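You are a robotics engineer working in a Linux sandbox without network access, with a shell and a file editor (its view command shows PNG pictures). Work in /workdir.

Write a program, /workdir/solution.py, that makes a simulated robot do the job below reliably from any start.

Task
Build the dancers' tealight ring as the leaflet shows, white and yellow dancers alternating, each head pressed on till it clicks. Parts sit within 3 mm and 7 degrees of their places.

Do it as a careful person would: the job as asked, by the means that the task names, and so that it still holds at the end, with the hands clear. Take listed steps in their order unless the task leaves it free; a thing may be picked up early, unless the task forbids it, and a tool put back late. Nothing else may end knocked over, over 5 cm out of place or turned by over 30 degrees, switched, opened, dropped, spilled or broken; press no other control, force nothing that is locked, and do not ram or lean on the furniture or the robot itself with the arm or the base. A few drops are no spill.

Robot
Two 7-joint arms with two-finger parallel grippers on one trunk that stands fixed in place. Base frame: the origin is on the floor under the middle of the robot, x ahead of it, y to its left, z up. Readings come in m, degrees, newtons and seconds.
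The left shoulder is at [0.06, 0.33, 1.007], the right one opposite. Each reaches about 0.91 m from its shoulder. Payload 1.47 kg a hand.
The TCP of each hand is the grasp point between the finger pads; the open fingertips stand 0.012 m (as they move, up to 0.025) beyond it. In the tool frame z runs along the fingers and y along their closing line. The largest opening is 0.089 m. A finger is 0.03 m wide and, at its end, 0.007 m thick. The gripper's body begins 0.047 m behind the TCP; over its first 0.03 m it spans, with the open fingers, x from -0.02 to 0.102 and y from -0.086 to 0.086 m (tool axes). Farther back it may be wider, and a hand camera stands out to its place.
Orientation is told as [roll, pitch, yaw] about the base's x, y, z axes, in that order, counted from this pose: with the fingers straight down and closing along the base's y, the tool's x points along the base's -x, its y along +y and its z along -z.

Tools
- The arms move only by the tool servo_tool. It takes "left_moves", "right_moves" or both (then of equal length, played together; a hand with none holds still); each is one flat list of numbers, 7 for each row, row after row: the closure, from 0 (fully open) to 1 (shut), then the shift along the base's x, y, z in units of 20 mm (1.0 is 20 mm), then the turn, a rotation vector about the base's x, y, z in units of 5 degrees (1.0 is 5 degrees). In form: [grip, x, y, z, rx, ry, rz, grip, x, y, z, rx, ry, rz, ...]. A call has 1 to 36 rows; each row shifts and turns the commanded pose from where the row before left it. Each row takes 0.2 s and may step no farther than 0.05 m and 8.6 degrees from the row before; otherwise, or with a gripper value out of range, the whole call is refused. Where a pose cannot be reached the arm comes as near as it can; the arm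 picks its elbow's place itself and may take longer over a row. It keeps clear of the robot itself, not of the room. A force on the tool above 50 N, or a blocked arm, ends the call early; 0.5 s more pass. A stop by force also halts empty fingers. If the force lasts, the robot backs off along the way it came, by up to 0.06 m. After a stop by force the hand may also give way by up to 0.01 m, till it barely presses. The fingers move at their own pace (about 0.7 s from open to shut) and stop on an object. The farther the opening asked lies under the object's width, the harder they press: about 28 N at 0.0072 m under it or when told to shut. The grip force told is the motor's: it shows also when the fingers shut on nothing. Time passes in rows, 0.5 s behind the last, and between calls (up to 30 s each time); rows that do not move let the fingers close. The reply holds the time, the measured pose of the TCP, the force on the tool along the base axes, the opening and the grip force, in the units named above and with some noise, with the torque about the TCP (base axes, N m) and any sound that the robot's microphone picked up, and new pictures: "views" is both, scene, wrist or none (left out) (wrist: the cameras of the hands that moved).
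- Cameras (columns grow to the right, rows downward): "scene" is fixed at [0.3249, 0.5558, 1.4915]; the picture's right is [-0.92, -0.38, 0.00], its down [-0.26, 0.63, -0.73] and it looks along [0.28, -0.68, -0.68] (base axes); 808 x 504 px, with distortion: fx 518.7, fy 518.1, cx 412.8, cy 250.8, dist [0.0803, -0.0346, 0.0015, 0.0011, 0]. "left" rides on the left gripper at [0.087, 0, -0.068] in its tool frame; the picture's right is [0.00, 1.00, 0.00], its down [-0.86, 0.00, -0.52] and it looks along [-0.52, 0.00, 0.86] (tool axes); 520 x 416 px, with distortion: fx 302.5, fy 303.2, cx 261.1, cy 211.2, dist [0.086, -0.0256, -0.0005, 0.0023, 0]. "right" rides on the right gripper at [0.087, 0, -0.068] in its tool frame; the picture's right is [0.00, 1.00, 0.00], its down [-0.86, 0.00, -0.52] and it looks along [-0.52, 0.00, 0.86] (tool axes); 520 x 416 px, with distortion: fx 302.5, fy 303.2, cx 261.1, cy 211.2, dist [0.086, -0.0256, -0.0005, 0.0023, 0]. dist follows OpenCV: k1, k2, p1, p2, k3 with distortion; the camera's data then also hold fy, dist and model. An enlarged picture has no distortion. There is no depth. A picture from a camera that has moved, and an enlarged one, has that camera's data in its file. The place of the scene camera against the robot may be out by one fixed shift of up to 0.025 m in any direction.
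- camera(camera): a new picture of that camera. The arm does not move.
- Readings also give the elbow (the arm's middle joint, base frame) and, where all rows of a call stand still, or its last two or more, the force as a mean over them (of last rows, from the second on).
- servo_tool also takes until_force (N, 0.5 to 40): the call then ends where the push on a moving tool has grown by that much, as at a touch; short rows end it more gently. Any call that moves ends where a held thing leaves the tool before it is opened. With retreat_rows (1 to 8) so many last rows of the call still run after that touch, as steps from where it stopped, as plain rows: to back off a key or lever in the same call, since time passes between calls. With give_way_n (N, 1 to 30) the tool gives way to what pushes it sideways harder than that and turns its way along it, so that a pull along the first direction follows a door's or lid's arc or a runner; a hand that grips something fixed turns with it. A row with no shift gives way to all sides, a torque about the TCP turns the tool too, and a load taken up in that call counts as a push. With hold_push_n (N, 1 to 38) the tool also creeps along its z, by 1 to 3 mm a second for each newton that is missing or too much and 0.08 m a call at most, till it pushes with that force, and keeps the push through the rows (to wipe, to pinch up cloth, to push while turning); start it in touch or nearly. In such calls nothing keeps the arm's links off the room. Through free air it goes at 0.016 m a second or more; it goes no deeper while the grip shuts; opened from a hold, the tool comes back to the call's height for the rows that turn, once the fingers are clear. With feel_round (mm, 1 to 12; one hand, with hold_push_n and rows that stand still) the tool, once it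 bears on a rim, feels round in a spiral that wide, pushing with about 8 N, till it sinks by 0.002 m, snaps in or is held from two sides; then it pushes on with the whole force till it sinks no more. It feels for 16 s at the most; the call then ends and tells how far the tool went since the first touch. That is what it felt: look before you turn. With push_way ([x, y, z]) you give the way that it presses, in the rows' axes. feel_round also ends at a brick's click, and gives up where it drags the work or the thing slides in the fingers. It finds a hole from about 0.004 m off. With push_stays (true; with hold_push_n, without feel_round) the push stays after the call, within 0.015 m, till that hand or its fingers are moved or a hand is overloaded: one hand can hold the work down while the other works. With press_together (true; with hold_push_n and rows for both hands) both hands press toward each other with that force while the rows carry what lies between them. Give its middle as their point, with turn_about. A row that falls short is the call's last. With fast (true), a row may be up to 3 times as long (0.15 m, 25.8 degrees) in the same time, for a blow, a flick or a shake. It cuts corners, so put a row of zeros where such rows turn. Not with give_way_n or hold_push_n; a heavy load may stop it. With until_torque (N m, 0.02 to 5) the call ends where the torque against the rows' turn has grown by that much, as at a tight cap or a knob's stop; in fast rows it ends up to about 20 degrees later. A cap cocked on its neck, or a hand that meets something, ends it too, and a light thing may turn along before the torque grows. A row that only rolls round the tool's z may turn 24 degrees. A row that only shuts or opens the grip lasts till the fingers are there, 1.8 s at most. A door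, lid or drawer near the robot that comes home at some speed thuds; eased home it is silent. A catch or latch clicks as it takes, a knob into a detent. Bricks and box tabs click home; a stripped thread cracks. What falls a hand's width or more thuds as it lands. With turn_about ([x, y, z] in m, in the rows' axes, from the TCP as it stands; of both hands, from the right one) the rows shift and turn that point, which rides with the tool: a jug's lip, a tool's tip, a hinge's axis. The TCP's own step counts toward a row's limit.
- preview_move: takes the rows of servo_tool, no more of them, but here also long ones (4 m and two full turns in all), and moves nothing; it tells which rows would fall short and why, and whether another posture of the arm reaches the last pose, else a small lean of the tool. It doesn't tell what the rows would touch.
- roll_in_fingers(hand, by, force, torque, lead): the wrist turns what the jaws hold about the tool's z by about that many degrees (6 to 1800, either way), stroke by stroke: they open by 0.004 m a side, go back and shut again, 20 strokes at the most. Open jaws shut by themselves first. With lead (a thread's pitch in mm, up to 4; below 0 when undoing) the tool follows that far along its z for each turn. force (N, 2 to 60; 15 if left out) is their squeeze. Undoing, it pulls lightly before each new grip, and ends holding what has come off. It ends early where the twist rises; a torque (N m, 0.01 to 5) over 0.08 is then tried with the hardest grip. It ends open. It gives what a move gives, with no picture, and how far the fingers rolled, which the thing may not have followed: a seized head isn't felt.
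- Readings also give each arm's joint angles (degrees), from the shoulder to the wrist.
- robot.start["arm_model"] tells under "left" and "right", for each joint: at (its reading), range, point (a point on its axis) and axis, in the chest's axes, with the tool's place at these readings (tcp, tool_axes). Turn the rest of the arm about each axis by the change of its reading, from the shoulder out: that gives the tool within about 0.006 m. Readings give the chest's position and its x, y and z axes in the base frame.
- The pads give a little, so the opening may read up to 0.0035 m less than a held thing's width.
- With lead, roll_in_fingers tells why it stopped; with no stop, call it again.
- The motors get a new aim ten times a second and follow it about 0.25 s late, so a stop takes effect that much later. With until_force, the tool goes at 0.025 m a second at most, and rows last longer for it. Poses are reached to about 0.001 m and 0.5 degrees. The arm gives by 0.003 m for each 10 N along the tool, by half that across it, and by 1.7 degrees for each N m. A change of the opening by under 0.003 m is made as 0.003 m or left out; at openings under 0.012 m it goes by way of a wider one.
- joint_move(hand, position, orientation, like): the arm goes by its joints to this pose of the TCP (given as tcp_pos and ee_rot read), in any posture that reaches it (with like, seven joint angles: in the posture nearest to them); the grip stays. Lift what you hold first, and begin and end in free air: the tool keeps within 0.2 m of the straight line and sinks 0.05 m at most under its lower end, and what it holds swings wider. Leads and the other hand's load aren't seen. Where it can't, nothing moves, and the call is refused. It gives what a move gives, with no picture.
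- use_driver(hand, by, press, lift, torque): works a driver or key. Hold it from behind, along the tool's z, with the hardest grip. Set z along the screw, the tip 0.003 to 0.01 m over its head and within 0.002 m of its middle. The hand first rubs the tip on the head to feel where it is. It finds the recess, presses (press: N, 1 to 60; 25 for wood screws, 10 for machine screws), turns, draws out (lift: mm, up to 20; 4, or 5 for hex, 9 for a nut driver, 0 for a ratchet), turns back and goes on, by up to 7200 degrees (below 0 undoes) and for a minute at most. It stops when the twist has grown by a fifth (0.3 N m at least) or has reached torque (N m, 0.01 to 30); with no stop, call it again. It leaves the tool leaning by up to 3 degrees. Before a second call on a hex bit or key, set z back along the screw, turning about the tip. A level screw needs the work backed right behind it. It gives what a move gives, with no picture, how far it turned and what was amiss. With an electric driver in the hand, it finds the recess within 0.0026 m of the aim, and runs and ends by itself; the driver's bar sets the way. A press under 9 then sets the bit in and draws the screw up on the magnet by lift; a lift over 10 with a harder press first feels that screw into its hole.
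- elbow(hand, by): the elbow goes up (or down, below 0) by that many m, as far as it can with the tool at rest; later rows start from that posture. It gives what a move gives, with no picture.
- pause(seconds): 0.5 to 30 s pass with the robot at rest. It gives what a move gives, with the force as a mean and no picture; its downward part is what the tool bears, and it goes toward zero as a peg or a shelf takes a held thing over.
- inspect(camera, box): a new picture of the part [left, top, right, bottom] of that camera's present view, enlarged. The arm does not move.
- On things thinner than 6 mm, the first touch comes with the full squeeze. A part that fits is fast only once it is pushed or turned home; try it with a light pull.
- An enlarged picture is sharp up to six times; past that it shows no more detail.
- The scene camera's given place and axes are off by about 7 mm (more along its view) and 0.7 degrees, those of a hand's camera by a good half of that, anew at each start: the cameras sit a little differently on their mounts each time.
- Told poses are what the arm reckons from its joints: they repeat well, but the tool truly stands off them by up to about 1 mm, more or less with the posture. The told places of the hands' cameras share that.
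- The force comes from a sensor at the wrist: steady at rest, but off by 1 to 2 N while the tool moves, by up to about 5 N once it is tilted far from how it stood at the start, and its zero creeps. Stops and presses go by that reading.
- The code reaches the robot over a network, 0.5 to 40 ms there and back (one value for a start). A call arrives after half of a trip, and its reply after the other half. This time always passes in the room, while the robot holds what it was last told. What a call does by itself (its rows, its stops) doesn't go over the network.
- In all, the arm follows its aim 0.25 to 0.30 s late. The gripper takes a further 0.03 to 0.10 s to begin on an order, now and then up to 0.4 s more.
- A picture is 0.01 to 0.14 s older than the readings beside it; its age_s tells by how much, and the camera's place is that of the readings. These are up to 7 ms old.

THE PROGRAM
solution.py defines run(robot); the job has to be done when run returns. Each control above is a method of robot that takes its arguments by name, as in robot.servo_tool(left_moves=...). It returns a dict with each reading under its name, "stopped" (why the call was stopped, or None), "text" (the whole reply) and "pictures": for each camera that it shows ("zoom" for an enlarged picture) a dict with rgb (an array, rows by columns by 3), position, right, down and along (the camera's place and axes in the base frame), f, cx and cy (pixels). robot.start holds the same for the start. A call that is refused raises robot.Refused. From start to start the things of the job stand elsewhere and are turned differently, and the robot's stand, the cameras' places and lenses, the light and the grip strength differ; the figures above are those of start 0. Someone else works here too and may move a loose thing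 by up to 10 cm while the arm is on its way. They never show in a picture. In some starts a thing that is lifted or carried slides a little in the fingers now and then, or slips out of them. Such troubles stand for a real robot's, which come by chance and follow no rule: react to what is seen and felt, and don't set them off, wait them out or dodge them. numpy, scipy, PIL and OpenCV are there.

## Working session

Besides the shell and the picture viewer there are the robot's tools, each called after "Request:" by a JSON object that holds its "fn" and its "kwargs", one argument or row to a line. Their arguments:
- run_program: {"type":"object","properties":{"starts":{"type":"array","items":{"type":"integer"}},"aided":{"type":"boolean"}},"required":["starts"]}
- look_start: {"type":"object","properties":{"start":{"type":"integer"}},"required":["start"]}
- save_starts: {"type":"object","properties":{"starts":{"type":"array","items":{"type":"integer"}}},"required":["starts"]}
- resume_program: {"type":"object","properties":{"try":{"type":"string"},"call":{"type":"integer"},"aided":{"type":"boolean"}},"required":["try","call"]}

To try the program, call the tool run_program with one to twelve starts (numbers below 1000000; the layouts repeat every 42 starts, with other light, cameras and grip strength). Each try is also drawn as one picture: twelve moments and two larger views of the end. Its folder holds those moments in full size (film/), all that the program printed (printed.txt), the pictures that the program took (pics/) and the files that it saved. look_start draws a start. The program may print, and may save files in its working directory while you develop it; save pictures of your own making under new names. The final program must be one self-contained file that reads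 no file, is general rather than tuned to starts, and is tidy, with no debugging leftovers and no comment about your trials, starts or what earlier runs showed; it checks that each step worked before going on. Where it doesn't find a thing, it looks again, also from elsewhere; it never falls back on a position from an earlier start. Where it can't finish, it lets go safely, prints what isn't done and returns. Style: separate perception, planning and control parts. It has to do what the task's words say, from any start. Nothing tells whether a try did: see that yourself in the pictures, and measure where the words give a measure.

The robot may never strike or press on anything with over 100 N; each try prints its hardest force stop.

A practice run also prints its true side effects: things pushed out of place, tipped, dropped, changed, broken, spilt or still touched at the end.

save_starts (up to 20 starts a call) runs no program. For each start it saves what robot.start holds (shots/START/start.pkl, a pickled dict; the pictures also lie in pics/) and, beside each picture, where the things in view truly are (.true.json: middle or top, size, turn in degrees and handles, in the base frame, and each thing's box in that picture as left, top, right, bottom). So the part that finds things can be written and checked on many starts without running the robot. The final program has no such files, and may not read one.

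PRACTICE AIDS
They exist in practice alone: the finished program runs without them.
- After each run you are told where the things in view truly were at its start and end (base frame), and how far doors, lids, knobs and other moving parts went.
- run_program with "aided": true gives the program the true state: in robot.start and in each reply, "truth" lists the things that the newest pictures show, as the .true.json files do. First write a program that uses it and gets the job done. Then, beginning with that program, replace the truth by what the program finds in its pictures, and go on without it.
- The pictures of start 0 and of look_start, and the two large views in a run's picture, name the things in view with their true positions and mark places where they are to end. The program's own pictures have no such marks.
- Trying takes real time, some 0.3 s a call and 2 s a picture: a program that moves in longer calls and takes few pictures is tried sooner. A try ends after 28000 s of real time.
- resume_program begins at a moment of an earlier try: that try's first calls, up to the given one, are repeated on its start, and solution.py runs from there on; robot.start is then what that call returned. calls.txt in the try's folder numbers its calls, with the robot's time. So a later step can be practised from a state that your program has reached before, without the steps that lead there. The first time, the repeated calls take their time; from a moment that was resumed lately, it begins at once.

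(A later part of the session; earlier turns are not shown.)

```bash
cd /workdir && cat src/c_view.py src/d_survey.py
```

```text
# ======================================================================================
# Perception: shapes are laid over the hands' pictures and moved till their edges agree.
# ======================================================================================

class Eye:
    """What is learnt of a hand's camera: how it sits and how it shows the table's colour."""

    def __init__(self):
        self.mount = Pose()
        self.table_tint = np.zeros(2)


class View:
    """One picture with its lens, and the hand that took it."""

    def __init__(self, picture, eye, tool, opening):
        axes = np.array([picture[name] for name in ("right", "down", "along")], float).T
        told = Pose(picture["position"], Rotation.from_matrix(axes).as_matrix())
        self.eye, self.tool, self.on_tool = eye, tool, tool.inverse() @ told
        self.rgb = np.asarray(picture["rgb"], np.float32)
        self.focal = np.array([picture["f"], picture.get("fy", picture["f"])])
        self.centre = np.array([picture["cx"], picture["cy"]])
        self.bend = np.array(picture.get("dist", np.zeros(5)), float)
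        self.fields, self.others = {}, []
        self.free = np.ones(self.rgb.shape[:2], np.uint8)
        for low, high in finger_boxes(opening):
            self.cover(self.tool.to_world(box_skin(low - MM, high + MM, 0.02)))

    @property
    def pose(self):
        return self.tool @ self.on_tool @ self.eye.mount

    def cover(self, points):
        """Rules out the part of the picture that a convex body hides."""
        local = self.pose.to_local(points)
        local = local[local[:, 2] > 15 * MM]
        if len(local) > 2:
            hull = cv2.convexHull(np.rint(self.pixels(local)).astype(np.int32))
            cv2.fillConvexPoly(self.free, hull, 0)
            cv2.polylines(self.free, [hull], True, 0, 2 + int(2 * MM * self.scale(points.mean(axis=0))))

    def behind(self, clouds):
        view = copy.copy(self)
        view.free = self.free.copy()
        for cloud in clouds:
            view.cover(cloud)
        return view

    def among(self, things):
        """The view for fitting something that these things may partly hide."""
        view = copy.copy(self)
        view.others = things
        return view

    def unhidden(self, local):
        return ~hidden(self.pose.to_world(local), self.pose.pos, self.others)

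    def from_hand(self, tool):
        """The same lens on the hand in another pose, for working out where things will show."""
        view = copy.copy(self)
        view.tool = tool
        return view

    def between_fingers(self):
        """The view for what its own hand holds, which the fingers do not hide."""
        view = copy.copy(self)
        view.free = np.ones_like(self.free)
        return view

    def pixels(self, local):
        depth = np.maximum(local[..., 2], 1e-3)
        x, y = local[..., 0] / depth, local[..., 1] / depth
        if self.bend.any():
            k1, k2, p1, p2 = self.bend[:4]
            square = np.minimum(x * x + y * y, 2.0)
            gain = 1 + square * (k1 + k2 * square)
            x, y = (x * gain + 2 * p1 * x * y + p2 * (square + 2 * x * x),
                    y * gain + 2 * p2 * x * y + p1 * (square + 2 * y * y))
        return np.stack([x, y], axis=-1) * self.focal + self.centre

    def project(self, points):
        return self.pixels(self.pose.to_local(points))

    def cells(self, pixels):
        """The nearest rows and columns, and which of the pixels are in plain sight."""
        height, width = self.free.shape
        columns = np.clip(pixels[..., 0] + 0.5, 0, width - 1).astype(np.intp)
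        rows = np.clip(pixels[..., 1] + 0.5, 0, height - 1).astype(np.intp)
        inside = (columns > 1) & (columns < width - 2) & (rows > 1) & (rows < height - 2)
        return rows, columns, inside & (self.free[rows, columns] > 0)

    def scale(self, point):
        """Pixels to the metre at a point."""
        return self.focal[0] / max(self.pose.to_local(point)[2], 0.05)

    def sample(self, pixels):
        pixels = pixels.astype(np.float32)
        return cv2.remap(self.rgb, pixels[..., 0], pixels[..., 1], cv2.INTER_CUBIC,
                         borderMode=cv2.BORDER_REPLICATE)

    def tints(self, points):
        """The colour at the points, measured against the table's, and which are in sight."""
        if "tint" not in self.fields:
            light = np.log(cv2.GaussianBlur(self.rgb, (0, 0), 1.0) + 4)
            self.fields["tint"] = light[..., ::2] - light[..., 1:2]
        rows, columns, seen = self.cells(self.project(points))
        return self.fields["tint"][rows, columns] - self.eye.table_tint, seen

    def grain(self, blur):
        """How the lines run near each pixel: their normal's doubled angle as a complex number."""
        blur = max(0.7, round(blur * 2) / 2)
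        if blur not in self.fields:
            light = cv2.GaussianBlur(np.log(self.rgb + 25), (0, 0), 0.4 + 0.25 * blur)
            dx, dy = (cv2.Scharr(light, cv2.CV_32F, *order) / 32 for order in ((1, 0), (0, 1)))
            xx, yy, xy = (cv2.GaussianBlur((a * b).sum(axis=2), (0, 0), blur)
                          for a, b in ((dx, dx), (dy, dy), (dx, dy)))
            self.fields[blur] = (xx - yy + 2j * xy) / (xx + yy + 4e-4 / (1 + blur))
        return self.fields[blur]

    def lines_at(self, local, ways):
        """The pixels of points on lines, in the camera's frame, and the lines' normals there."""
        pixels = self.pixels(local)
        along = unit(self.pixels(local + 1e-4 * ways) - pixels)
        return pixels, along[:, ::-1] * (-1, 1)

    def edge_offsets(self, pixels, normals, reach):
        """How far along each normal the likeliest edge lies, and where there is one."""
        steps = np.arange(-np.ceil(reach) - 1.5, np.ceil(reach) + 1.6, 0.5)
        track = pixels[:, None] + steps[:, None] * normals[:, None]
        sideways = normals[:, None, ::-1] * (-1, 1)
        colours = sum(self.sample(track + k * sideways) for k in (-1.2, 0, 1.2)) / 3
        slope = np.linalg.norm(colours[:, 2:] - colours[:, :-2], axis=2)
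        before, here, after = slope[:, :-2], slope[:, 1:-1], slope[:, 2:]
        steps = steps[2:-2]
        worth = np.sqrt(here) * np.exp(-(steps / reach) ** 2 / 2)
        worth[(here <= before) | (here < after) | (here < 3)] = 0
        best = np.arange(len(pixels)), worth.argmax(axis=1)
        curve = np.minimum(before[best] - 2 * here[best] + after[best], -1e-6)
        offsets = steps[best[1]] + np.clip((before[best] - after[best]) / curve, -1, 1) / 4
        return offsets, (worth[best] > 0) & self.cells(pixels)[2]


def agreement(shape, views, pose, shifts, slack, most=400):
    """For each shift of a pose, how well the shape's edges run along lines in the pictures.

    1 is a perfect match and 0 is chance, as are lines that all run one way. slack is how far
    off an edge may lie.
    """
    total, weight = np.zeros(len(shifts)), np.zeros(len(shifts))
    central = pose.shifted(shifts.mean(axis=0))
    for view in views:
        camera = view.pose
        on_camera = camera.inverse() @ central
        points, ways = shape.edges(central.to_local(camera.pos))
        keep = np.linspace(0, len(points) - 1, min(most, len(points))).astype(int)
        local = on_camera.to_world(points[keep])
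        _, normals = view.lines_at(local, ways[keep] @ on_camera.rot.T)
        moves = (shifts - shifts.mean(axis=0)) @ camera.rot
        rows, columns, seen = view.cells(view.pixels(local + moves[:, None]))
        seen &= view.unhidden(local)
        field = view.grain(slack * view.scale(central.to_world(shape.middle)))
        found, wanted = field[rows, columns], (normals[:, 0] - 1j * normals[:, 1]) ** 2
        usual = (wanted * seen).sum(axis=1) / np.maximum(seen.sum(axis=1), 1)
        total += (found * (wanted - usual[:, None]) * seen).real.mean(axis=1)
        weight += seen.mean(axis=1) * (1 - np.abs(usual) ** 2)
    return total / np.maximum(weight + 0.05, 0.5)


def coloured(shape, views, pose, shifts):
    """For each shift of a pose, the share of the shape's spots that have the right colour."""
    right, count = np.zeros((2, len(shape.tints), len(shifts)))
    central = pose.shifted(shifts.mean(axis=0))
    for view in views:
        for k, spots in enumerate(shape.spots(central.to_local(view.pose.pos))):
            tints, seen = view.tints(pose.to_world(spots) + shifts[:, None])
            seen &= ~hidden(central.to_world(spots), view.pose.pos, view.others)
            right[k] += (shape.has_colour(tints, k) & seen).sum(axis=1)
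            count[k] += seen.sum(axis=1)
    shares = right / np.maximum(count, 4)
    shares[1:][count[1:] < 4] = 1
    return shares.min(axis=0)


NO_SHIFT = np.zeros((1, 3))


def judged(shape, views, pose, slack=0.5 * MM):
    """The thing at a pose, scored by its edges; the wrong colour lowers the score."""
    edges = agreement(shape, views, pose, NO_SHIFT, slack)[0]
    colour = coloured(shape, views, pose, NO_SHIFT)[0]
    return Thing(shape, pose, float(edges * min(1.0, colour / 0.5)))


def align(shape, views, cameras, spreads, reaches, start=0.0):
    """Finds the numbers that lay a shape's edges best on the pictures' edges.

    cameras(numbers) gives each view's camera in the shape's frame. spreads tells how far
    each number may stray from zero, and reaches how far edges are sought in each round.
    """
    spreads = np.asarray(spreads, float)
    loose = np.diag(spreads)[spreads > 0]
    state = (start * np.ones(len(spreads)))[spreads > 0] / spreads[spreads > 0]
    for reach in reaches:
        now = cameras(state @ loose)
        nudged = [cameras((state + 1e-3 * step) @ loose) for step in np.eye(len(loose))]
        slopes, gaps, bounds = [], [], []
        for k, view in enumerate(views):
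            points, ways = shape.edges(now[k].pos)
            pixels, normals = view.lines_at(now[k].to_local(points), ways @ now[k].rot)
            span = np.clip(reach * view.focal[0] / np.linalg.norm(now[k].pos - shape.middle), 1.5, 25)
            offsets, found = view.edge_offsets(pixels, normals, span)
            found &= view.unhidden(now[k].to_local(points))
            moved = np.array([view.pixels(other[k].to_local(points)) for other in nudged])
            slopes.append(((moved - pixels) * normals).sum(axis=2).T[found] / 1e-3)
            gaps.append(offsets[found])
            bounds.append(np.full(found.sum(), span / 4))
        slopes, gaps, bounds = map(np.concatenate, (slopes, gaps, bounds))
        step = np.zeros(len(state))
        for widen in (4, 2, 1, 1, 1):
            weights = 0.25 / ((widen * bounds) ** 2 + (gaps - slopes @ step) ** 2)
            step = np.linalg.solve(slopes.T * weights @ slopes + np.eye(len(state)),
                                   slopes.T @ (weights * gaps) - state)
        state += step
    return state @ loose


def refined(shape, views, pose, shift, twist, reach=3 * MM, axes=np.eye(3)):
    """Fits a thing's pose; shift and twist bound the change along and about the axes.

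    Its size is left a little loose, so that blurred edges are not taken for nearness.
    """
    middle = pose.to_world(shape.middle)

    def changed(numbers):
        return pose.turned(spin(axes @ numbers[3:6]), middle).shifted(axes @ numbers[:3])

    def cameras(numbers):
        back = changed(numbers).inverse()
        return [back @ place.shifted((place.pos - middle) * numbers[6]) for place in places]

    places = [view.pose for view in views]
    spreads = [*(np.ones(3) * shift), *np.radians(np.ones(3) * twist), 0.3 * MM / shape.width]
    reaches = np.geomspace(reach, 0.5 * MM, 6).tolist() + [0.5 * MM]
    return judged(shape, views, changed(align(shape, views, cameras, spreads, reaches)))


def level_grid(low, high, step):
    xs, ys = np.meshgrid(np.arange(low[0], high[0], step), np.arange(low[1], high[1], step),
                         indexing="ij")
    return np.stack([xs, ys, np.zeros_like(xs)], axis=-1)


def searched(shape, views, trials, step, count):
    """The best places, well apart, for a shape; each trial is a pose with shifts to try."""
    found = []
    for pose, shifts in trials:
        tiles = (shifts - shifts.min(axis=0, initial=np.inf)) // (30 * step) @ (1, 1000, 0)
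        for tile in (shifts[tiles == number] for number in np.unique(tiles)):
            centre = pose.to_world(shape.middle) + tile.mean(axis=0)
            near = [view for view in views if angle_between(view.pose.axis, centre - view.pose.pos) < 55]
            tile = tile[coloured(shape, near, pose, tile) > 0.35]
            if len(tile):
                scores = agreement(shape, near, pose, tile, 0.5 * step, most=70)
                found += [Thing(shape, pose.shifted(tile[k]), scores[k]) for k in np.argsort(-scores)[:12]]
    return distinct(found, count, 4 * step)


def likely_trials(shape, views, poses, grid, step):
    """Each pose with those shifts of a level grid where the pictures show the shape's colour."""
    @functools.lru_cache(maxsize=None)
    def layer(level):
        right, count = np.zeros((2, *grid.shape[:2]))
        for view in views:
            tints, seen = view.tints(grid + UP * level * step)
            right += seen & shape.has_colour(tints, 0)
            count += seen
        return right / np.maximum(count, 1)

    for pose in poses:
        cells = np.rint(pose.to_world(shape.spots(pose.to_local(UP * 10))[0]) / step).astype(int)
        share = np.mean([np.roll(layer(z), (-x, -y), axis=(0, 1)) for x, y, z in cells], axis=0)
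        yield pose, grid[share > 0.3]


def distinct(things, count, gap):
    """The best few things that lie at least a gap apart."""
    kept, middles = [], np.empty((0, 3))
    for thing in sorted(things, key=lambda thing: -thing.score):
        if len(kept) == count:
            break
        if not (np.linalg.norm((middles - thing.middle)[:, :2], axis=1) < gap).any():
            kept.append(thing)
            middles = np.vstack([middles, thing.middle])
    return kept


CELL = 2 * MM
MAP_LOW, MAP_HIGH = np.array([0.0, -0.9]), np.array([1.3, 0.9])
MAP = level_grid(MAP_LOW, MAP_HIGH, CELL)
FOUND, SURE = 0.35, 0.5
HOLE_DARKNESS = 0.15


def map_cells(points):
    cells = np.clip((points[..., :2] - MAP_LOW) / CELL + 0.5, 0, np.subtract(MAP.shape[:2], 1))
    return cells[..., 0].astype(np.intp), cells[..., 1].astype(np.intp)


def learn_table_tint(views):
    """The table is the greenest large area in a camera's pictures."""
    eye = views[0].eye
    points = level_grid((0.5, -0.45), (0.9, 0.6), 5 * MM).reshape(-1, 3) + UP * TABLE
    tints = np.vstack([tint[seen] for tint, seen in (view.tints(points) for view in views)])
    usual = np.median(tints[tints[:, 0] < np.percentile(tints[:, 0], 30)], axis=0)
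    for _ in range(4):
        usual = np.median(tints[np.linalg.norm(tints - usual, axis=1) < 0.03], axis=0)
    eye.table_tint = eye.table_tint + usual


def tidied(mask, operation, size):
    kernel = cv2.getStructuringElement(cv2.MORPH_ELLIPSE, (int(size / CELL) | 1,) * 2)
    return cv2.morphologyEx(mask.astype(np.uint8), operation, kernel)


def hulls(mask, least_area, merged=False):
    """Fills the convex outline of each large patch of a mask, or of all of them together."""
    patches = [patch for patch in cv2.findContours(mask, cv2.RETR_EXTERNAL, cv2.CHAIN_APPROX_SIMPLE)[0]
               if cv2.contourArea(patch) * CELL ** 2 > least_area]
    filled = np.zeros_like(mask)
    for patch in [np.vstack(patches)] if merged and patches else patches:
        cv2.fillConvexPoly(filled, cv2.convexHull(patch), 1)
    return filled > 0


def is_racked(part):
    return isinstance(part.shape, Dancer) and part.lean < 20 and part.pose.pos[2] < MAT + 4 * MM


class Table:
    """The table top, its mats, the rack's rails and the wall, mapped by their colours."""

    def __init__(self, views):
        votes = np.zeros((4, *MAP.shape[:2]))
        for view in views:
            tints, seen = view.tints(MAP + UP * (TABLE + MAT) / 2)
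            red, blue = tints[..., 0], tints[..., 1]
            wooden = (red > 0.18) & (red < 0.48) & (blue < -0.17)
            votes += seen & np.array([seen, (abs(red) < 0.03) & (abs(blue) < 0.03), wooden,
                                      wooden & (red < 0.3) & (blue > -0.32)])
        bare, wooden, pale = votes[1:] > 0.45 * votes[0]
        self.top = hulls(tidied(bare, cv2.MORPH_OPEN, 10 * MM), 0.003, merged=True)
        if not self.top.any():
            raise Trouble("the table is not in sight")
        self.low, self.high = MAP[self.top].min(axis=0), MAP[self.top].max(axis=0)
        wooden = tidied(wooden & self.top, cv2.MORPH_CLOSE, 6 * MM)
        mats = tidied(tidied(wooden, cv2.MORPH_OPEN, 60 * MM), cv2.MORPH_DILATE, 24 * MM) & wooden
        mats = tidied(tidied(mats, cv2.MORPH_CLOSE, 40 * MM), cv2.MORPH_OPEN, 26 * MM) > 0
        rails = tidied(tidied(pale & mats, cv2.MORPH_OPEN, 22 * MM), cv2.MORPH_CLOSE, 36 * MM) > 0
        labels = cv2.connectedComponents(mats.astype(np.uint8))[1]
        rack = MAP[(labels == np.bincount(labels[rails & mats], minlength=1).argmax()) & self.top]
        self.rack = at_height((rack.min(axis=0) + rack.max(axis=0)) / 2, MAT)
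        self.ground = np.select([MAP[..., 1] < self.low[1] + 4 * MM, mats, self.top],
                                [3.0, MAT, TABLE], TABLE - 0.02).astype(np.float32)

    def add_rails(self, parts):
        """The rack's rails run under the rows of dancers that stand in it."""
        racked = [part.pose for part in parts if is_racked(part) and apart(part.middle, self.rack) < 0.13]
        patch = box_skin((-23 * MM, -22 * MM, 0), (23 * MM, 22 * MM, 0), 0.05)
        for a, b in itertools.product(racked, repeat=2):
            if abs(a.to_local(b.pos)[0]) < 0.012:
                rows, columns = map_cells(np.vstack([a.to_world(patch), b.to_world(patch)]))
                corners = np.column_stack([columns, rows]).astype(np.int32)
                cv2.fillConvexPoly(self.ground, cv2.convexHull(corners), RAIL)

    def floors(self, point, radius):
        """The heights on which a thing near this point may rest."""
        around = point + np.vstack([ring(radius, 0, 12)[0], np.zeros(3)])
        heights = np.unique(self.ground[map_cells(around)])
        return [TABLE, MAT] + [float(z) for z in heights if MAT + MM < z < CLUTTER]


def placed(shape, rots, floors):
    return [shape.resting(rot).shifted(UP * floor) for rot in rots for floor in floors]


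def levelled(pose):
    return Pose(at_height(pose.pos, TABLE), turn(UP, bearing(pose.rot[:, 0])))


def large_candidates(shape, views, table, step):
    """Rough places for the disc or the leaflet, which stand level on the table."""
    shifts = level_grid(table.low, table.high + (0.1, 0, 0), step).reshape(-1, 3)
    trials = [(pose, shifts) for pose in placed(shape, shape.standing(), [TABLE])]
    return [thing.pose for thing in searched(shape, views, trials, step, 3)]


def fitted_level(shape, views, pose, reach):
    """Fits a large thing that stands level on the table."""
    fit = refined(shape, views, pose, (reach, reach, reach / 6), (0.1, 0.1, 4), reach)
    return judged(shape, views, levelled(fit.pose), slack=reach / 6)


def best_of(things, least):
    return max((thing for thing in things if thing.score > least), key=lambda thing: thing.score,
               default=None)


def find_parts(shape, views, low, high, poses, count):
    """Candidates for a loose part in a rectangle of the table, the likeliest first."""
    step = 2.5 * MM if shape is HEAD else 4 * MM
    trials = likely_trials(shape, views, poses, level_grid(low, high, step), step)
    fits = [refined(shape, views, thing.pose, 4 * MM, 1 if shape is HEAD else 5, reach=step)
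            for thing in searched(shape, views, trials, step, 3 * count + 9) if thing.score > 0.4 * FOUND]
    return distinct([fit for fit in fits if fit.score > FOUND], count + 3, 0.7 * shape.width)


def find_again(thing, views, floors, rots, radius):
    """The best fit near where a thing was thought to be, in any of the given attitudes.

    A head is nearly a ball, so its fit is kept from leaning either way.
    """
    shape, step = thing.shape, max(1.5 * MM, radius / 15)
    twist = (0.1, 0.1, 10) if shape is HEAD else 8
    shifts = level_grid(thing.middle - radius, thing.middle + radius, step).reshape(-1, 3)
    rough = [hit for pose in placed(shape, rots, floors)
             for hit in searched(shape, views, [(pose, shifts)], step, 1)]
    rough = sorted(rough, key=lambda hit: -hit.score)[:6] + [thing]
    return best_of([refined(shape, views, hit.pose, 3 * MM, twist, reach=1.2 * step) for hit in rough], -1)


def calibrate(views, disc):
    """Fits a camera's seat on its hand to views of the disc from all round; gives the disc."""
    eye = views[0].eye

    def disc_pose(numbers):
        return Pose(disc.pose.pos + at_height(numbers[6:8], 0), spin(UP * numbers[8]) @ disc.pose.rot)

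    def mount(numbers):
        return Pose(numbers[:3], spin(numbers[3:6]))

    def cameras(numbers):
        back = disc_pose(numbers).inverse()
        return [back @ view.tool @ view.on_tool @ mount(numbers) for view in views]

    def misfit(numbers):
        shown = [view.pixels(camera.to_local(DISC.middle))
                 for view, camera in zip(views, cameras(numbers))]
        return np.append(np.subtract(shown, middles) / 2, numbers / spreads)

    shifts = level_grid((-0.05, -0.05), (0.05, 0.05), 2.5 * MM).reshape(-1, 3)
    middles = [view.project(disc.middle + shifts[agreement(DISC, [view], disc.pose, shifts, 2 * MM).argmax()])
               for view in views]
    spreads = np.array([4 * MM, 4 * MM, 7 * MM, 0.01, 0.01, 0.01, 0.02, 0.02, 0.05])
    rough = least_squares(misfit, np.zeros(len(spreads)), x_scale=spreads, loss="soft_l1").x
    numbers = align(DISC, views, cameras, spreads, np.geomspace(5 * MM, 0.4 * MM, 10), rough)
    eye.mount = mount(numbers)
    fits = [judged(DISC, [view], disc_pose(numbers)) for view in views]
    if len(fits) < 3 or min(fit.score for fit in fits) < FOUND:
        eye.mount = Pose()
        raise Trouble("the pictures of the disc do not agree")
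    return fits[-1]


def hole_darkness(view, head, end):
    """How much darker than its rim the middle of one end of a head looks."""
    inner, outer = (np.vstack([ring(radius * MM, HEAD.height * end, 24)[0] for radius in radii])
                    for radii in ((0.7, 1.4, 2.1), (4.4, 5.0)))
    pixels = [view.project(head.pose.to_world(points)) for points in (inner, outer)]
    middle, rim = (np.percentile(view.sample(spot[None]).sum(axis=2), 25) for spot in pixels)
    return 1 - middle / max(rim, 1)


def with_hole_known(head, views):
    """The head with its foot at the hole's end, or None if the views show neither end."""
    signs = [0.0, 0.0]
    for end, outward in enumerate((-head.pose.axis, head.pose.axis)):
        slants = [angle_between(outward, view.pose.pos - head.middle) for view in views]
        if min(slants) < 65:
            signs[end] = hole_darkness(views[np.argmin(slants)], head, end) - HOLE_DARKNESS
    if not any(signs):
        return None
    if signs[0] > signs[1]:
        return head
    return Thing(HEAD, head.pose.turned(turn(head.pose.rot[:, 0], 180), head.middle), head.score)
```

```bash
cd /workdir && cat src/e_scene.py src/g_control.py
```

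```text
class Scene:
    """All that is known of the table, of the ring so far and of the loose parts."""

    def __init__(self, views):
        self.table = Table(views)
        self.leaflet = best_of([fitted_level(LEAFLET, views, pose, 18 * MM) for pose
                                in large_candidates(LEAFLET, views, self.table, 12 * MM)], FOUND)
        self.disc = None
        self.filled, self.loose = [], []

    def at_seat(self, seat):
        return Thing(seat.shape, self.disc.pose @ seat.pose)

    def seated(self):
        return [self.at_seat(seat) for seat in self.filled]

    def things(self, *but):
        """All that stands on the table, but for the given things and the parts at the given seats."""
        seated = [self.at_seat(seat) for seat in self.filled if seat not in but]
        return [thing for thing in (self.leaflet, self.disc, *seated, *self.loose)
                if thing is not None and thing not in but]

    def empty_seats(self):
        return [seat for seat in SEATS if seat not in self.filled]

    def is_shaded(self, seat):
        """Whether a later part covers a seat in the ring's middle."""
        return any(not self.needed(shape) for shape in {HOLDER: (TEALIGHT, TUBE), TEALIGHT: (TUBE,)}
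                   .get(seat.shape, ()))

    def needed(self, shape):
        return sum(seat.shape is shape for seat in self.empty_seats())

    def find_disc(self, views):
        """Looks for the disc with all that is on it: first where it was, then all over the table."""
        whole = Assembly(self.filled)
        found = self.disc and best_of([fitted_level(whole, views, self.disc.pose, 6 * MM)], SURE)
        if not found:
            poses = large_candidates(DISC, views, self.table, 6 * MM)
            if any(seat in SLOTS for seat in self.filled):
                turned = [pose @ Pose(rot=turn(UP, yaw)) for pose in poses[:1] for yaw in range(0, 360, 5)]
                poses = sorted(turned, key=lambda pose: -judged(whole, views, pose, 3 * MM).score)[:4]
            poses += [self.disc.pose] if self.disc else []
            found = best_of([fitted_level(whole, views, pose, 9 * MM) for pose in poses], FOUND)
        if not found:
            raise Trouble("the disc is not in sight")
        self.disc = Thing(DISC, found.pose, found.score)

    def follow_disc(self, views):
        """Fits the disc anew where it was last seen."""
        found = fitted_level(Assembly(self.filled), views, self.disc.pose, 4 * MM)
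        if found.score < FOUND:
            raise Trouble("the disc is not where it was")
        self.disc = Thing(DISC, found.pose, found.score)

    def seen_at_seat(self, seat, views, firm=False):
        """Fits the part at a seat; if firm, it is known to stand upright and fully home."""
        part = self.at_seat(seat)
        others = [self.disc] + [self.at_seat(other) for other in self.filled
                                if other not in (seat, seat.base) or seat.shape is TEALIGHT and other is RECESS]
        views = [view.among(others) for view in views]
        shift, twist = ((1.5 * MM, 1.5 * MM, 0.2 * MM), (0.3, 0.3, 3)) if firm else (2 * MM, 3)
        return refined(seat.shape, views, part.pose, shift, twist)

    def sought(self, shape, views, low, high, toppled):
        """Candidates for the loose parts of one kind."""
        count = self.needed(shape)
        poses = placed(shape, shape.standing(), (TABLE, MAT))
        if toppled:
            rots = shape.standing() if shape is HEAD else shape.toppled()
            poses = placed(shape, rots, (TABLE, MAT, TABLE + DISC.height))
        hiding = [thing.cloud[::11] for thing in (self.leaflet, *self.seated()) if thing]
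        views = [view.behind(hiding) for view in views]
        found = find_parts(shape, views, low, high, poses, count) if count else []
        return [part for part in found if self.table.top[map_cells(part.middle)]]

    def list_loose(self, parts):
        """Keeps the best of the candidates that claim the same room; much looks like a head."""
        self.loose = []
        for part in sorted(parts, key=lambda part: 0.2 * (part.shape is HEAD) - 0.15 * (part.lean < 20)
                           - part.score):
            if all(apart(part.middle, other.middle) > 0.35 * (part.shape.width + other.shape.width)
                   for other in (*self.loose, *self.seated())):
                self.loose.append(part)

    def studied(self, part, views):
        """A loose part as close pictures show it, standing, leaning or toppled."""
        shape = part.shape
        views = [view.among(self.things(part)) for view in views]
        floors = self.table.floors(part.middle, shape.width / 2)
        if apart(part.middle, self.disc.middle) < DISC.width / 2 + shape.height / 2:
            floors.append(TABLE + DISC.height)
        fit = find_again(part, views, floors, shape.standing(), 7 * MM)
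        if fit.score < (0.6 if isinstance(shape, Dancer) else 0.78) or fit.lean > 8 or shape is HEAD:
            rots = shape.toppled() + (shape.leaning() if shape is not HEAD else [])
            other = find_again(part, views, floors, rots, 10 * MM)
            favour = 0.01 if shape is HEAD else 0.04
            fit = max(fit, other, key=lambda thing: thing.score + favour * (thing.lean < 20))
        return fit

    def confirmed(self, part, pose, view):
        """The pose of a part that is about to be taken, from one more picture."""
        views = [view.among(self.things(part))]
        twist = 0.05 if isinstance(part.shape, Round) else (0.2, 0.2, 0.7)
        seen = refined(part.shape, views, pose, (2 * MM, 2 * MM, 0.2 * MM), twist)
        if agreement(part.shape, views, seen.pose, NO_SHIFT, 0.5 * MM)[0] < FOUND:
            raise Trouble(f"the {part.shape.name} is not where it was")
        return seen.pose

    def aim(self, seat, view, held):
        """Where a seat is now, going by the disc or by the part that guides into the seat."""
        views = [view.behind([held.cloud[::5]])]
        self.follow_disc(views)
        if seat.base is None:
            views = [views[0].among([part for part in self.seated() if part.shape is not TUBE])]
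            return fitted_level(DISC, views, self.disc.pose, 1.5 * MM).pose @ seat.pose
        pose, base = self.at_seat(seat).pose, self.seen_at_seat(seat.base, views, firm=True)
        shift = base.pose.to_world(seat.base.pose.to_local(seat.pose.pos)) - pose.pos
        return pose.shifted(at_height(shift, 0)) if base.score > FOUND else pose

    def holds(self, seat, views, least=0.8 * FOUND):
        """Whether the pictures show a seat's part in its place, and in no other pose much better."""
        firm, free = (self.seen_at_seat(seat, views, firm) for firm in (True, False))
        off = min(apart(fit.middle, self.at_seat(seat).middle) for fit in (firm, free))
        return firm.score > max(least, free.score - 0.2) and off < 2.5 * MM

    def replace(self, part, by=None):
        self.loose = [other for other in self.loose if other is not part] + ([by] if by else [])


def squared(pose, shape):
    """A part's pose in the tool's frame once the pads have centred it between them."""
    if shape is DISC:
        return pose
    middle = pose.to_world(shape.middle)
    normal = pose.rot[:, 1] if isinstance(shape, Dancer) else pose.axis
    across, along = abs(normal[1]) > 0.5, abs(normal[1]) < 0.87
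    rot = swing_onto(normal, unit(normal * (along, across, along)))
    return pose.turned(rot, middle).shifted(-Y_AXIS * middle[1])


def in_hand(part, view):
    """Fits a held part in the picture of the hand that holds it; it may have slid down."""
    views, axes = [view.between_fingers()], view.tool.rot
    slides = np.arange(2, 20, 0.7)[:, None] * MM * unit(axes[:, 1] * axes[2, 1] - UP)
    slide = slides[agreement(part.shape, views, part.pose, slides, 0.6 * MM).argmax()]
    kept, slid = (refined(part.shape, views, pose, (0.7 * MM, 0.3 * MM, 0.5 * MM), (0.1, 0.7, 0.1),
                          reach=2 * MM, axes=axes) for pose in (part.pose, part.pose.shifted(slide)))
    return slid if slid.score > kept.score + 0.06 else kept


# ======================================================================================
# Control: one arm's moves, its grip and its camera.
# ======================================================================================

class Arm:
    ROW_SHIFT, ROW_TURN = 0.02, 5.0
    HOMES = {"left": (0.27, 0.50, 1.13), "right": (0.48, -0.325, 1.13)}

    def __init__(self, robot, hand):
        self.robot, self.hand = robot, hand
        self.kinematics = Kinematics(robot.start, hand)
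        home = Pose(self.HOMES[hand], level_tool(0, 0))
        self.home = Stand(home, self.kinematics.solve(home))
        self.eye = Eye()
        self.closure = 0.0
        self.held = None
        self.clicks = 0
        self.note(robot.start)
        self.lens = self.view(robot.start["pictures"][hand])

    def note(self, reply):
        rot = Rotation.from_euler("xyz", reply[f"{self.hand}_ee_rot"], degrees=True).as_matrix()
        self.pose = Pose(reply[f"{self.hand}_tcp_pos"], rot @ FINGERS_DOWN)
        self.angles = np.array(reply[f"{self.hand}_joint angles"], float)
        self.opening = float(np.clip(reply[f"{self.hand}_gripper_width"], 0, WIDEST))
        self.clicks += "snap" in str(reply.get("heard"))
        self.stop = reply.get("stopped") or ""

    def call(self, control, **arguments):
        try:
            reply = getattr(self.robot, control)(**arguments)
        except self.robot.Refused as refusal:
            raise Refusal(f"the robot refused a move: {refusal}") from refusal
        self.note(reply)
        if self.held and ("left the tool" in self.stop or self.opening < self.held.width - 5 * MM):
            shape, self.held = self.held.part.shape, None
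            raise Trouble(f"the {shape.name} slipped out of the fingers", shape)
        if "its limit" in self.stop or "blocked" in self.stop:
            raise Trouble(f"the {self.hand} hand met something")
        return reply

    def rows(self, count, shift=np.zeros(3), twist=np.zeros(3), rest=0, **options):
        row = [self.closure, *(shift / count / self.ROW_SHIFT), *(twist / count / self.ROW_TURN)]
        moves = [float(number) for number in row] * count + [self.closure, 0, 0, 0, 0, 0, 0] * rest
        self.call("servo_tool", views="none", **{f"{self.hand}_moves": moves}, **options)

    def line(self, goal, touch=None, pace=0.025):
        """Moves straight to a pose; tells whether a touch of that many newtons came first."""
        shift, twist = goal.pos - self.pose.pos, turn_between(self.pose.rot, goal.rot)
        count = int(min(35, max(np.linalg.norm(shift) / pace, np.linalg.norm(twist) / 6) + 1))
        self.rows(count, shift, twist, rest=1, **({"until_force": touch} if touch else {}))
        return bool(self.stop)

    def misses(self, goal):
        return (float(np.linalg.norm(goal.pos - self.pose.pos)),
                float(np.linalg.norm(turn_between(self.pose.rot, goal.rot))))

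    def move(self, goal, guarded=False, within=2.5 * MM):
        """Moves straight to a pose through what should be free air."""
        for _ in range(3):
            touched = self.line(goal, touch=8 if guarded else None)
            shift, twist = self.misses(goal)
            if shift < (3 * MM if touched else within) and twist < 1:
                return
            if touched:
                raise Trouble(f"the {self.hand} hand met something")
        if shift > 4 * MM or twist > 2:
            raise Trouble(f"the {self.hand} arm fell short")

    def swing(self, stand, halvings=3):
        """Goes to a stand by the joints; if the robot finds no way, by halves or by straight pieces."""
        angles = Rotation.from_matrix(stand.pose.rot @ FINGERS_DOWN).as_euler("xyz", degrees=True)
        try:
            self.call("joint_move", hand=self.hand, position=stand.pose.pos.tolist(),
                      orientation=angles.tolist(), like=stand.angles.tolist())
        except Refusal:
            if not halvings:
                return self.move(stand.pose, within=6 * MM)
            halfway = (self.angles + stand.angles) / 2
            for stop in (Stand(self.kinematics.chain(halfway)[0], halfway), stand):
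                self.swing(stop, halvings - 1)
        if self.misses(stand.pose)[0] > 0.01:
            raise Trouble(f"the {self.hand} arm fell short")

    def press(self, force, seconds, **options):
        """Bears down with a force, following whatever gives way."""
        self.rows(int(round(seconds / 0.2)), hold_push_n=force, push_way=[0, 0, -1], **options)

    def press_till_click(self):
        """Bears down ever harder and then eases off; tells whether a click was heard.

        The arm gives sideways under the push, which is made up for on the way.
        """
        spot, offset, clicks = self.pose.pos, np.zeros(3), self.clicks
        for force in (4, 10, 15, 19, 23, 27):
            drift = at_height(spot - self.pose.pos, 0)
            self.press(force, 1.0, shift=drift)
            offset = offset + drift
            if self.clicks > clicks:
                break
        self.press(1, 1.2, shift=-offset)
        self.line(self.pose.shifted(UP * 0.015), pace=5 * MM)
        return self.clicks > clicks

    def lower_and_open(self):
        """Lets go of a part once it bears on whatever is below it."""
        if self.held:
            drop = self.load().cloud[:, 2].min() - TABLE
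            self.line(self.pose.shifted(-UP * drop), touch=3)
        self.open_to(self.opening + 0.012)

    def open_to(self, opening):
        self.held = None
        closure = float(np.clip(1 - opening / WIDEST, 0, 1))
        if abs(closure - self.closure) > 0.01:
            self.closure = closure
            self.rows(2)

    def shut(self):
        self.closure = 1.0
        self.rows(2)

    def view(self, picture):
        return View(picture, self.eye, self.pose, self.opening)

    def look(self, point=None, size=None):
        """A picture; given a point and a size, one enlarged to show about that much round it."""
        if point is not None:
            lens = self.lens.from_hand(self.pose)
            whole = np.array(lens.free.shape[::-1])
            half = whole / 2 * max(size * lens.scale(point) / whole[1], 1 / 5)
            if half[0] < 0.4 * whole[0]:
                centre = np.clip(lens.project(point), half, whole - half)
                box = np.rint([centre - half, centre + half]).astype(int).ravel().tolist()
                return self.view(self.robot.inspect(camera=self.hand, box=box)["pictures"]["zoom"])
        return self.view(self.robot.camera(camera=self.hand)["pictures"][self.hand])

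    def load(self):
        """The held part in the base frame."""
        return Thing(self.held.part.shape, self.pose @ self.held.part.pose)

    def grip(self):
        return Grip(self.held.part.pose.inverse(), self.held.width, 0)


Held = collections.namedtuple("Held", "part width")
```

```bash
cd /workdir && sed -n 1,300p src/f_plan.py
```

```text
# ======================================================================================
# Planning: postures, free space, viewpoints, grips and places to put things.
# ======================================================================================

Stand = collections.namedtuple("Stand", "pose angles")
Grip = collections.namedtuple("Grip", "tool width cost")
Approach = collections.namedtuple("Approach", "part tool hover cost")
Transfer = collections.namedtuple("Transfer", "arm grip opening pick put cost")


class Kinematics:
    """One arm's joints. Postures keep the elbow up, where it stays away from the wall."""

    FREE = [0, 1, 3, 4, 5, 6]
    SPARE_REACH, SPARE_ANGLE = 8 * MM, 8
    HOUSING = 0.058

    def __init__(self, start, hand):
        model = start["arm_model"][hand]
        chest = Pose(start["chest position"], np.array(start["chest axes"]).T)
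        self.rest, self.limits = np.array(model["at"]), np.array(model["range"])
        self.points = chest.to_world(model["point"])
        self.axes = unit(np.array(model["axis"]) @ chest.rot.T)
        self.tool = chest @ Pose(model["tcp"], np.array(model["tool_axes"]).T)
        self.shoulder, elbow, wrist = self.points[[1, 3, 5]]
        self.span = np.linalg.norm(elbow - self.shoulder) + np.linalg.norm(wrist - elbow)
        offset = self.tool.to_local(wrist)
        self.wrist_back, self.wrist_aside = -offset[2], np.hypot(*offset[:2])

    def chain(self, angles):
        """The tool's pose and each joint's point and axis."""
        rot, pos = np.eye(3), np.zeros(3)
        points, axes = np.empty((2, 7, 3))
        for k, change in enumerate(np.radians(angles - self.rest)):
            points[k], axes[k] = rot @ self.points[k] + pos, rot @ self.axes[k]
            rot = rot @ spin(self.axes[k] * change)
            pos = points[k] - rot @ self.points[k]
        return Pose(pos, rot) @ self.tool, points, axes

    def links(self, angles):
        """The middles of balls that cover the arm; the elbow's housing stands out sideways."""
        _, points, axes = self.chain(angles)
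        housing, points = points[3] - self.HOUSING * axes[3], points[[1, 3, 5, 6]]
        return np.vstack([housing, points[1:], dotted(points[:-1], points[1:], 0.06)[0]])

    def reach_left(self, pose):
        shoulder = pose.to_local(self.shoulder)
        return self.span - np.hypot(np.hypot(*shoulder[:2]) - self.wrist_aside,
                                    shoulder[2] + self.wrist_back)

    def solve(self, pose):
        """The joint angles for a pose, or None."""
        if self.reach_left(pose) < self.SPARE_REACH:
            return None
        sense = np.sign(self.axes[0, 2])
        outward = bearing(pose.pos - self.wrist_back * pose.axis - self.shoulder)
        roll = wrap(outward - bearing(swing_onto(pose.axis, -UP) @ pose.rot[:, 0]))
        lean = np.degrees(np.arctan2(pose.axis @ heading(outward), -pose.axis[2]))
        angles = np.array([sense * outward, 10, 0, 100, 0, 70 - lean, sense * roll])
        for _ in range(30):
            tool, points, axes = self.chain(angles)
            miss = np.append(pose.pos - tool.pos, 0.3 * np.radians(turn_between(tool.rot, pose.rot)))
            if np.abs(miss).max() < 1e-4:
                angles[6] = wrap(angles[6])
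                inside = np.abs(angles - self.limits.mean(axis=1)) < np.ptp(self.limits, axis=1) / 2 \
                    - self.SPARE_ANGLE
                return angles if inside.all() and abs(angles[4]) < 100 else None
            slopes = np.vstack([np.cross(axes, tool.pos - points).T, 0.3 * axes.T])[:, self.FREE]
            step = np.linalg.solve(slopes.T @ slopes + 1e-5 * np.eye(6), slopes.T @ miss)
            angles[self.FREE] += np.degrees(step * min(1, 0.4 / np.abs(step).max()))
        return None


class Space:
    """A map of how high things stand, widened by several margins."""

    MARGINS = np.array([2, 4, 8, 12, 18]) * MM
    AMPLE = 2
    LINK_SIDE, LINK_BELOW = 0.085, 0.065

    def __init__(self, table, things, least_height=0.0):
        heights = np.maximum(table.ground, np.float32(least_height))
        for thing in things:
            cloud = thing.cloud
            np.maximum.at(heights, map_cells(cloud), cloud[:, 2].astype(np.float32))

        def widened(margin):
            return cv2.dilate(heights, np.ones((2 * round(margin / CELL) + 1,) * 2, np.uint8))

        self.heights = np.array([widened(margin) for margin in self.MARGINS])
        self.for_links = widened(self.LINK_SIDE)

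    def room(self, tool, opening):
        """How well a hand clears everything: from AMPLE down to 0, or -1 if it touches."""
        points, bulky = hand_points(round(opening, 3))
        points = tool.to_world(points)
        rows, columns = map_cells(points)
        for level in range(self.AMPLE, -1, -1):
            if (points[:, 2] > self.heights[level + 2 * bulky, rows, columns] + 1.2 * MM).all():
                return level
        return -1

    def clears(self, points):
        return bool((points[:, 2] > self.heights[self.AMPLE][map_cells(points)]).all())

    def clears_links(self, links):
        return bool((links[:, 2] - self.LINK_BELOW > self.for_links[map_cells(links)]).all())


class Airway:
    """Where an arm may swing about freely: above all loose things, off leaflet, wall and robot."""

    SIGHT = turn(Y_AXIS, 9) @ CAMERA.axis

    def __init__(self, arm, space, other_links, opening, load=None):
        self.kinematics, self.space, self.other_links = arm.kinematics, space, other_links
        self.now, self.home, self.opening = arm.angles, arm.home.angles, opening
        self.load = np.empty((0, 3)) if load is None else load.cloud[::7]

    def allows(self, tool, angles, level=Space.AMPLE):
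        links = self.kinematics.links(angles)
        gaps = np.linalg.norm(np.vstack([links, tool.pos])[:, None] - self.other_links, axis=2)
        return (self.space.room(tool, self.opening) >= level and self.space.clears_links(links)
                and self.space.clears(tool.to_world(self.load)) and gaps.min() > 0.19)

    def stand(self, tool):
        """The tool's pose with its posture, if the arm may be there."""
        angles = self.kinematics.solve(tool)
        return Stand(tool, angles) if angles is not None and self.allows(tool, angles) else None

    def is_open(self, start, end):
        count = int(np.abs(end - start)[:6].max() / 2.5 + abs(end - start)[6] / 12) + 3
        return all(self.allows(self.kinematics.chain(angles)[0], angles, level=1)
                   for angles in np.linspace(start, end, count)[1:-1])

    def route(self, goal):
        """Stands that lead to the goal; the arm draws up toward its rest as far as need be."""
        folding = np.array([0, 1, 1, 1, 1, 1, 0])
        for share in (0, 0.12, 0.3, 0.6, 1):
            first, last = (angles + share * folding * (self.home - angles)
                           for angles in (self.now, goal.angles))
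            for stops in ([(first + last) / 2], [first, last]) if share else ([],):
                way = [self.now, *stops, goal.angles]
                if all(self.is_open(a, b) for a, b in zip(way, way[1:])):
                    return [Stand(self.kinematics.chain(stop)[0], stop) for stop in stops] + [goal]
        raise Trouble("there is no free way for the arm")

    def lift(self, tool):
        """How far the hand must rise for itself and its load to be well above all loose things."""
        points = np.vstack([hand_points(round(self.opening, 3))[0], self.load])
        return CLUTTER + 14 * MM - tool.to_world(points)[:, 2].min()

    def hover(self, tool):
        """A stand above a working pose, drawn in a little if the arm is too short."""
        above = tool.shifted(UP * max(self.lift(tool), 0.01))
        inward = unit(at_height(self.kinematics.shoulder - tool.pos, 0))
        stands = (self.stand(above.shifted(inward * pull * MM)) for pull in (0, 10, 20, 30))
        return next((stand for stand in stands if stand), None)

    def aimed(self, point, rots, distance):
        """The first stand, of the hand turned in these ways, that has a point in clear view."""
        stands = (self.stand(Pose(point - rot @ (CAMERA.pos + self.SIGHT * distance), rot))
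                  for rot in rots)
        return next((stand for stand in stands if stand), None)

    def viewpoint(self, point, way, distance):
        """A stand from which the camera sees a point from the given direction."""
        rot = swing_onto(FINGERS_DOWN @ self.SIGHT, -way) @ FINGERS_DOWN
        rots = sorted((turn(way, roll) @ rot for roll in range(0, 360, 20)), key=lambda rot: rot[2, 2])
        return self.aimed(point, [rot for rot in rots if rot[2, 2] < -0.45], distance)

    def effort(self, stand, after=None):
        change = stand.angles - (after.angles if after else self.now)
        return float(np.abs(change * (1, 1, 1, 1, 1, 0.7, 0.3)).max())


def level_tool(side, pitch):
    """The hand pointing down with its camera to one side, then pitched to raise the camera."""
    return turn(UP, side - 180) @ turn(Y_AXIS, pitch) @ FINGERS_DOWN


def edge_grips():
    """Ways to hold a dancer by its edges; if it lies, with the fingers' foremost corners."""
    elbow, elbow_height = Dancer.ELBOWS
    result = []
    for pitch in (0, 15, -15):
        rot = level_tool(90, pitch)
        on_pads = UP * (fingertips(2 * elbow) - 1.5 * MM)
        result.append(Grip(Pose(UP * (elbow_height - 6 * MM) - rot @ on_pads, rot), 2 * elbow, 30))
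    for (rank, (half, height)), short, pitch, sense in itertools.product(
            enumerate((Dancer.ELBOWS, Dancer.FOOT)), (1.6, 3.2), (30, 40, 50, 60, 75, 90, 110, 130), (1, -1)):
        rot = level_tool(90, sense * pitch)
        points, bulky = hand_points(round(2 * half, 3))
        points, toward = points[~bulky] @ rot.T, np.sign(rot[1, 2])
        depths = toward * points[:, 1]
        corner = points[depths > depths.max() - 4 * MM, 2].mean()
        pos = UP * (height - corner) + Y_AXIS * toward * (Dancer.THICKNESS / 2 - short * MM - depths.max())
        result.append(Grip(Pose(pos, rot), 2 * half, 15 + 30 * rank + 10 * short + 0.3 * abs(pitch - 60)))
    return result


def ball_grips():
    """Ways to hold a lying head by its ends or aslant, which serve only to move it."""
    width, result = HEAD.width + MM, []
    for side, (pitch, aside) in itertools.product((45, 90, 135, 225, 270, 315), ((0, 0), (30, 4), (45, 6))):
        rot = turn(Y_AXIS, 90) @ level_tool(side, pitch)
        on_pads = np.array([-aside * MM, 0, fingertips(width) - 4 * MM])
        result.append(Grip(Pose(HEAD.middle - rot @ on_pads, rot), width, 60 + side % 90 + aside))
    return result


@functools.lru_cache(maxsize=None)
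def grips(shape):
    """Ways to hold a part across its axis or by its faces, the surest first.

    Each names a point on the axis, how far behind the fingertips it lies on the pads,
    how far off their middle, and the hand's pitch. The disc is held between rim and recess.
    """
    if shape is DISC:
        width = 61 * MM
        return [Grip(Pose((0, 49 * MM, 10.5 * MM + fingertips(width)), FINGERS_DOWN), width, 0)]
    width = Dancer.THICKNESS if isinstance(shape, Dancer) else shape.width
    pitches = (0, 15, 30, 45, 55, -15, -30, -45, -55)
    spots, asides, pitches = {
        HEAD: ([(9.5, 6.5), (9.5, 4), (7, 4), (12, 4)], (0, 5, -5, 8, -8), pitches + (60, 65)),
        HOLDER: ([(18, 6), (12, 6)], (0, 6, -6), pitches),
        TEALIGHT: ([(20, 5), (14, 6)], (0, 6, -6), pitches),
        TUBE: ([(60, 14), (45, 14)], (0,), pitches),
    }.get(shape, ([(66, 9)], (0,), (0, 12, 24, 45, -12, -24, -45)))
    result = edge_grips() if isinstance(shape, Dancer) else []
    for (rank, (height, depth)), aside, pitch in itertools.product(enumerate(spots), asides, pitches):
        rot = level_tool(180, pitch)
        on_pads = np.array([aside * MM, 0, fingertips(width) - depth * MM])
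        result.append(Grip(Pose(UP * height * MM - rot @ on_pads, rot), width,
                           10 * rank + 2 * abs(aside) + 0.1 * abs(pitch)))
    if isinstance(shape, Round):
        result += [grip._replace(tool=grip.tool.turned(turn(X_AXIS, 180), shape.middle)) for grip in result]
    return sorted(result + (ball_grips() if shape is HEAD else []), key=lambda grip: grip.cost)


def depth_in_hand(shape, grip, back):
    """How far the hand must draw back, in a direction of the part's frame, to be clear of it."""
    hand = grip.tool.to_world(hand_points(round(grip.width, 3))[0])
    return (shape.cloud @ back).max() - (hand @ back).min() + 2 * MM


def alike_poses(shape, pose):
    """The poses in which a part looks and fits the same."""
    if isinstance(shape, Dancer):
        return [pose, pose @ Pose(rot=turn(UP, 180))]
    level = np.cross(pose.axis, UP)
    start = bearing(level @ pose.rot) + 90 if np.linalg.norm(level) > 0.05 else 0
    return [pose @ Pose(rot=turn(UP, start + yaw)) for yaw in range(0, 360, 15)]


def is_handy(tool):
    """Whether a hand points down, by 22 degrees at least, with its fingers about level."""
    return tool.rot[2, 2] < -0.375 and abs(tool.rot[2, 1]) < 0.4


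def best_approach(airway, space, parts, grip, gap):
    """The easiest way to have the hand, with this grip, at one of the part's rated poses."""
    kinematics, rated = airway.kinematics, []
    for part, extra in parts:
        tool = part @ grip.tool
        if not is_handy(tool) or kinematics.reach_left(tool) < kinematics.SPARE_REACH:
            continue
        tilt, reach = angle_between(tool.axis, -UP), kinematics.reach_left(tool)
        room = space.room(tool, grip.width + 2 * gap)
        if room >= 0 and space.room(tool, grip.width) >= 0:
            roll = abs(wrap(bearing(tool.pos - kinematics.shoulder) - bearing(tool.rot[:, 0])))
            cost = (extra + 0.6 * tilt + 15 * (Space.AMPLE - room) + max(0, 0.03 - reach) / MM
                    + 0.03 * roll + 0.5 * max(0, roll - 140) + 40 * abs(tool.rot[2, 1]))
            cost += 20 * max(0, -tool.pos[1] * np.sign(kinematics.shoulder[1]))
            rated.append((cost, len(rated), part, tool))
    for cost, _, part, tool in sorted(rated)[:12]:
        angles = kinematics.solve(tool)
        if angles is None or not space.clears_links(kinematics.links(angles)):
            continue
        hover = airway.hover(tool)
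        if hover and np.abs(hover.angles - angles).max() < 45:
            return Approach(part, tool, hover, cost)
    return None


def elbow_room(shape):
    """How far from the disc's middle a loose part must lie for the hand to get at it."""
    return DISC.width / 2 + shape.width / 2 + 16 * MM


def crowds(part, centres, margin=16 * MM):
    """Whether a loose part is too near a disc at any of these places; racked dancers never are."""
    gaps = np.linalg.norm((part.cloud[:, None] - np.array(centres))[..., :2], axis=-1)
    margin *= 3 if isinstance(part.shape, Dancer) else 1
    return bool(gaps.min() < DISC.width / 2 + margin) and not is_racked(part)


class Planner:
```

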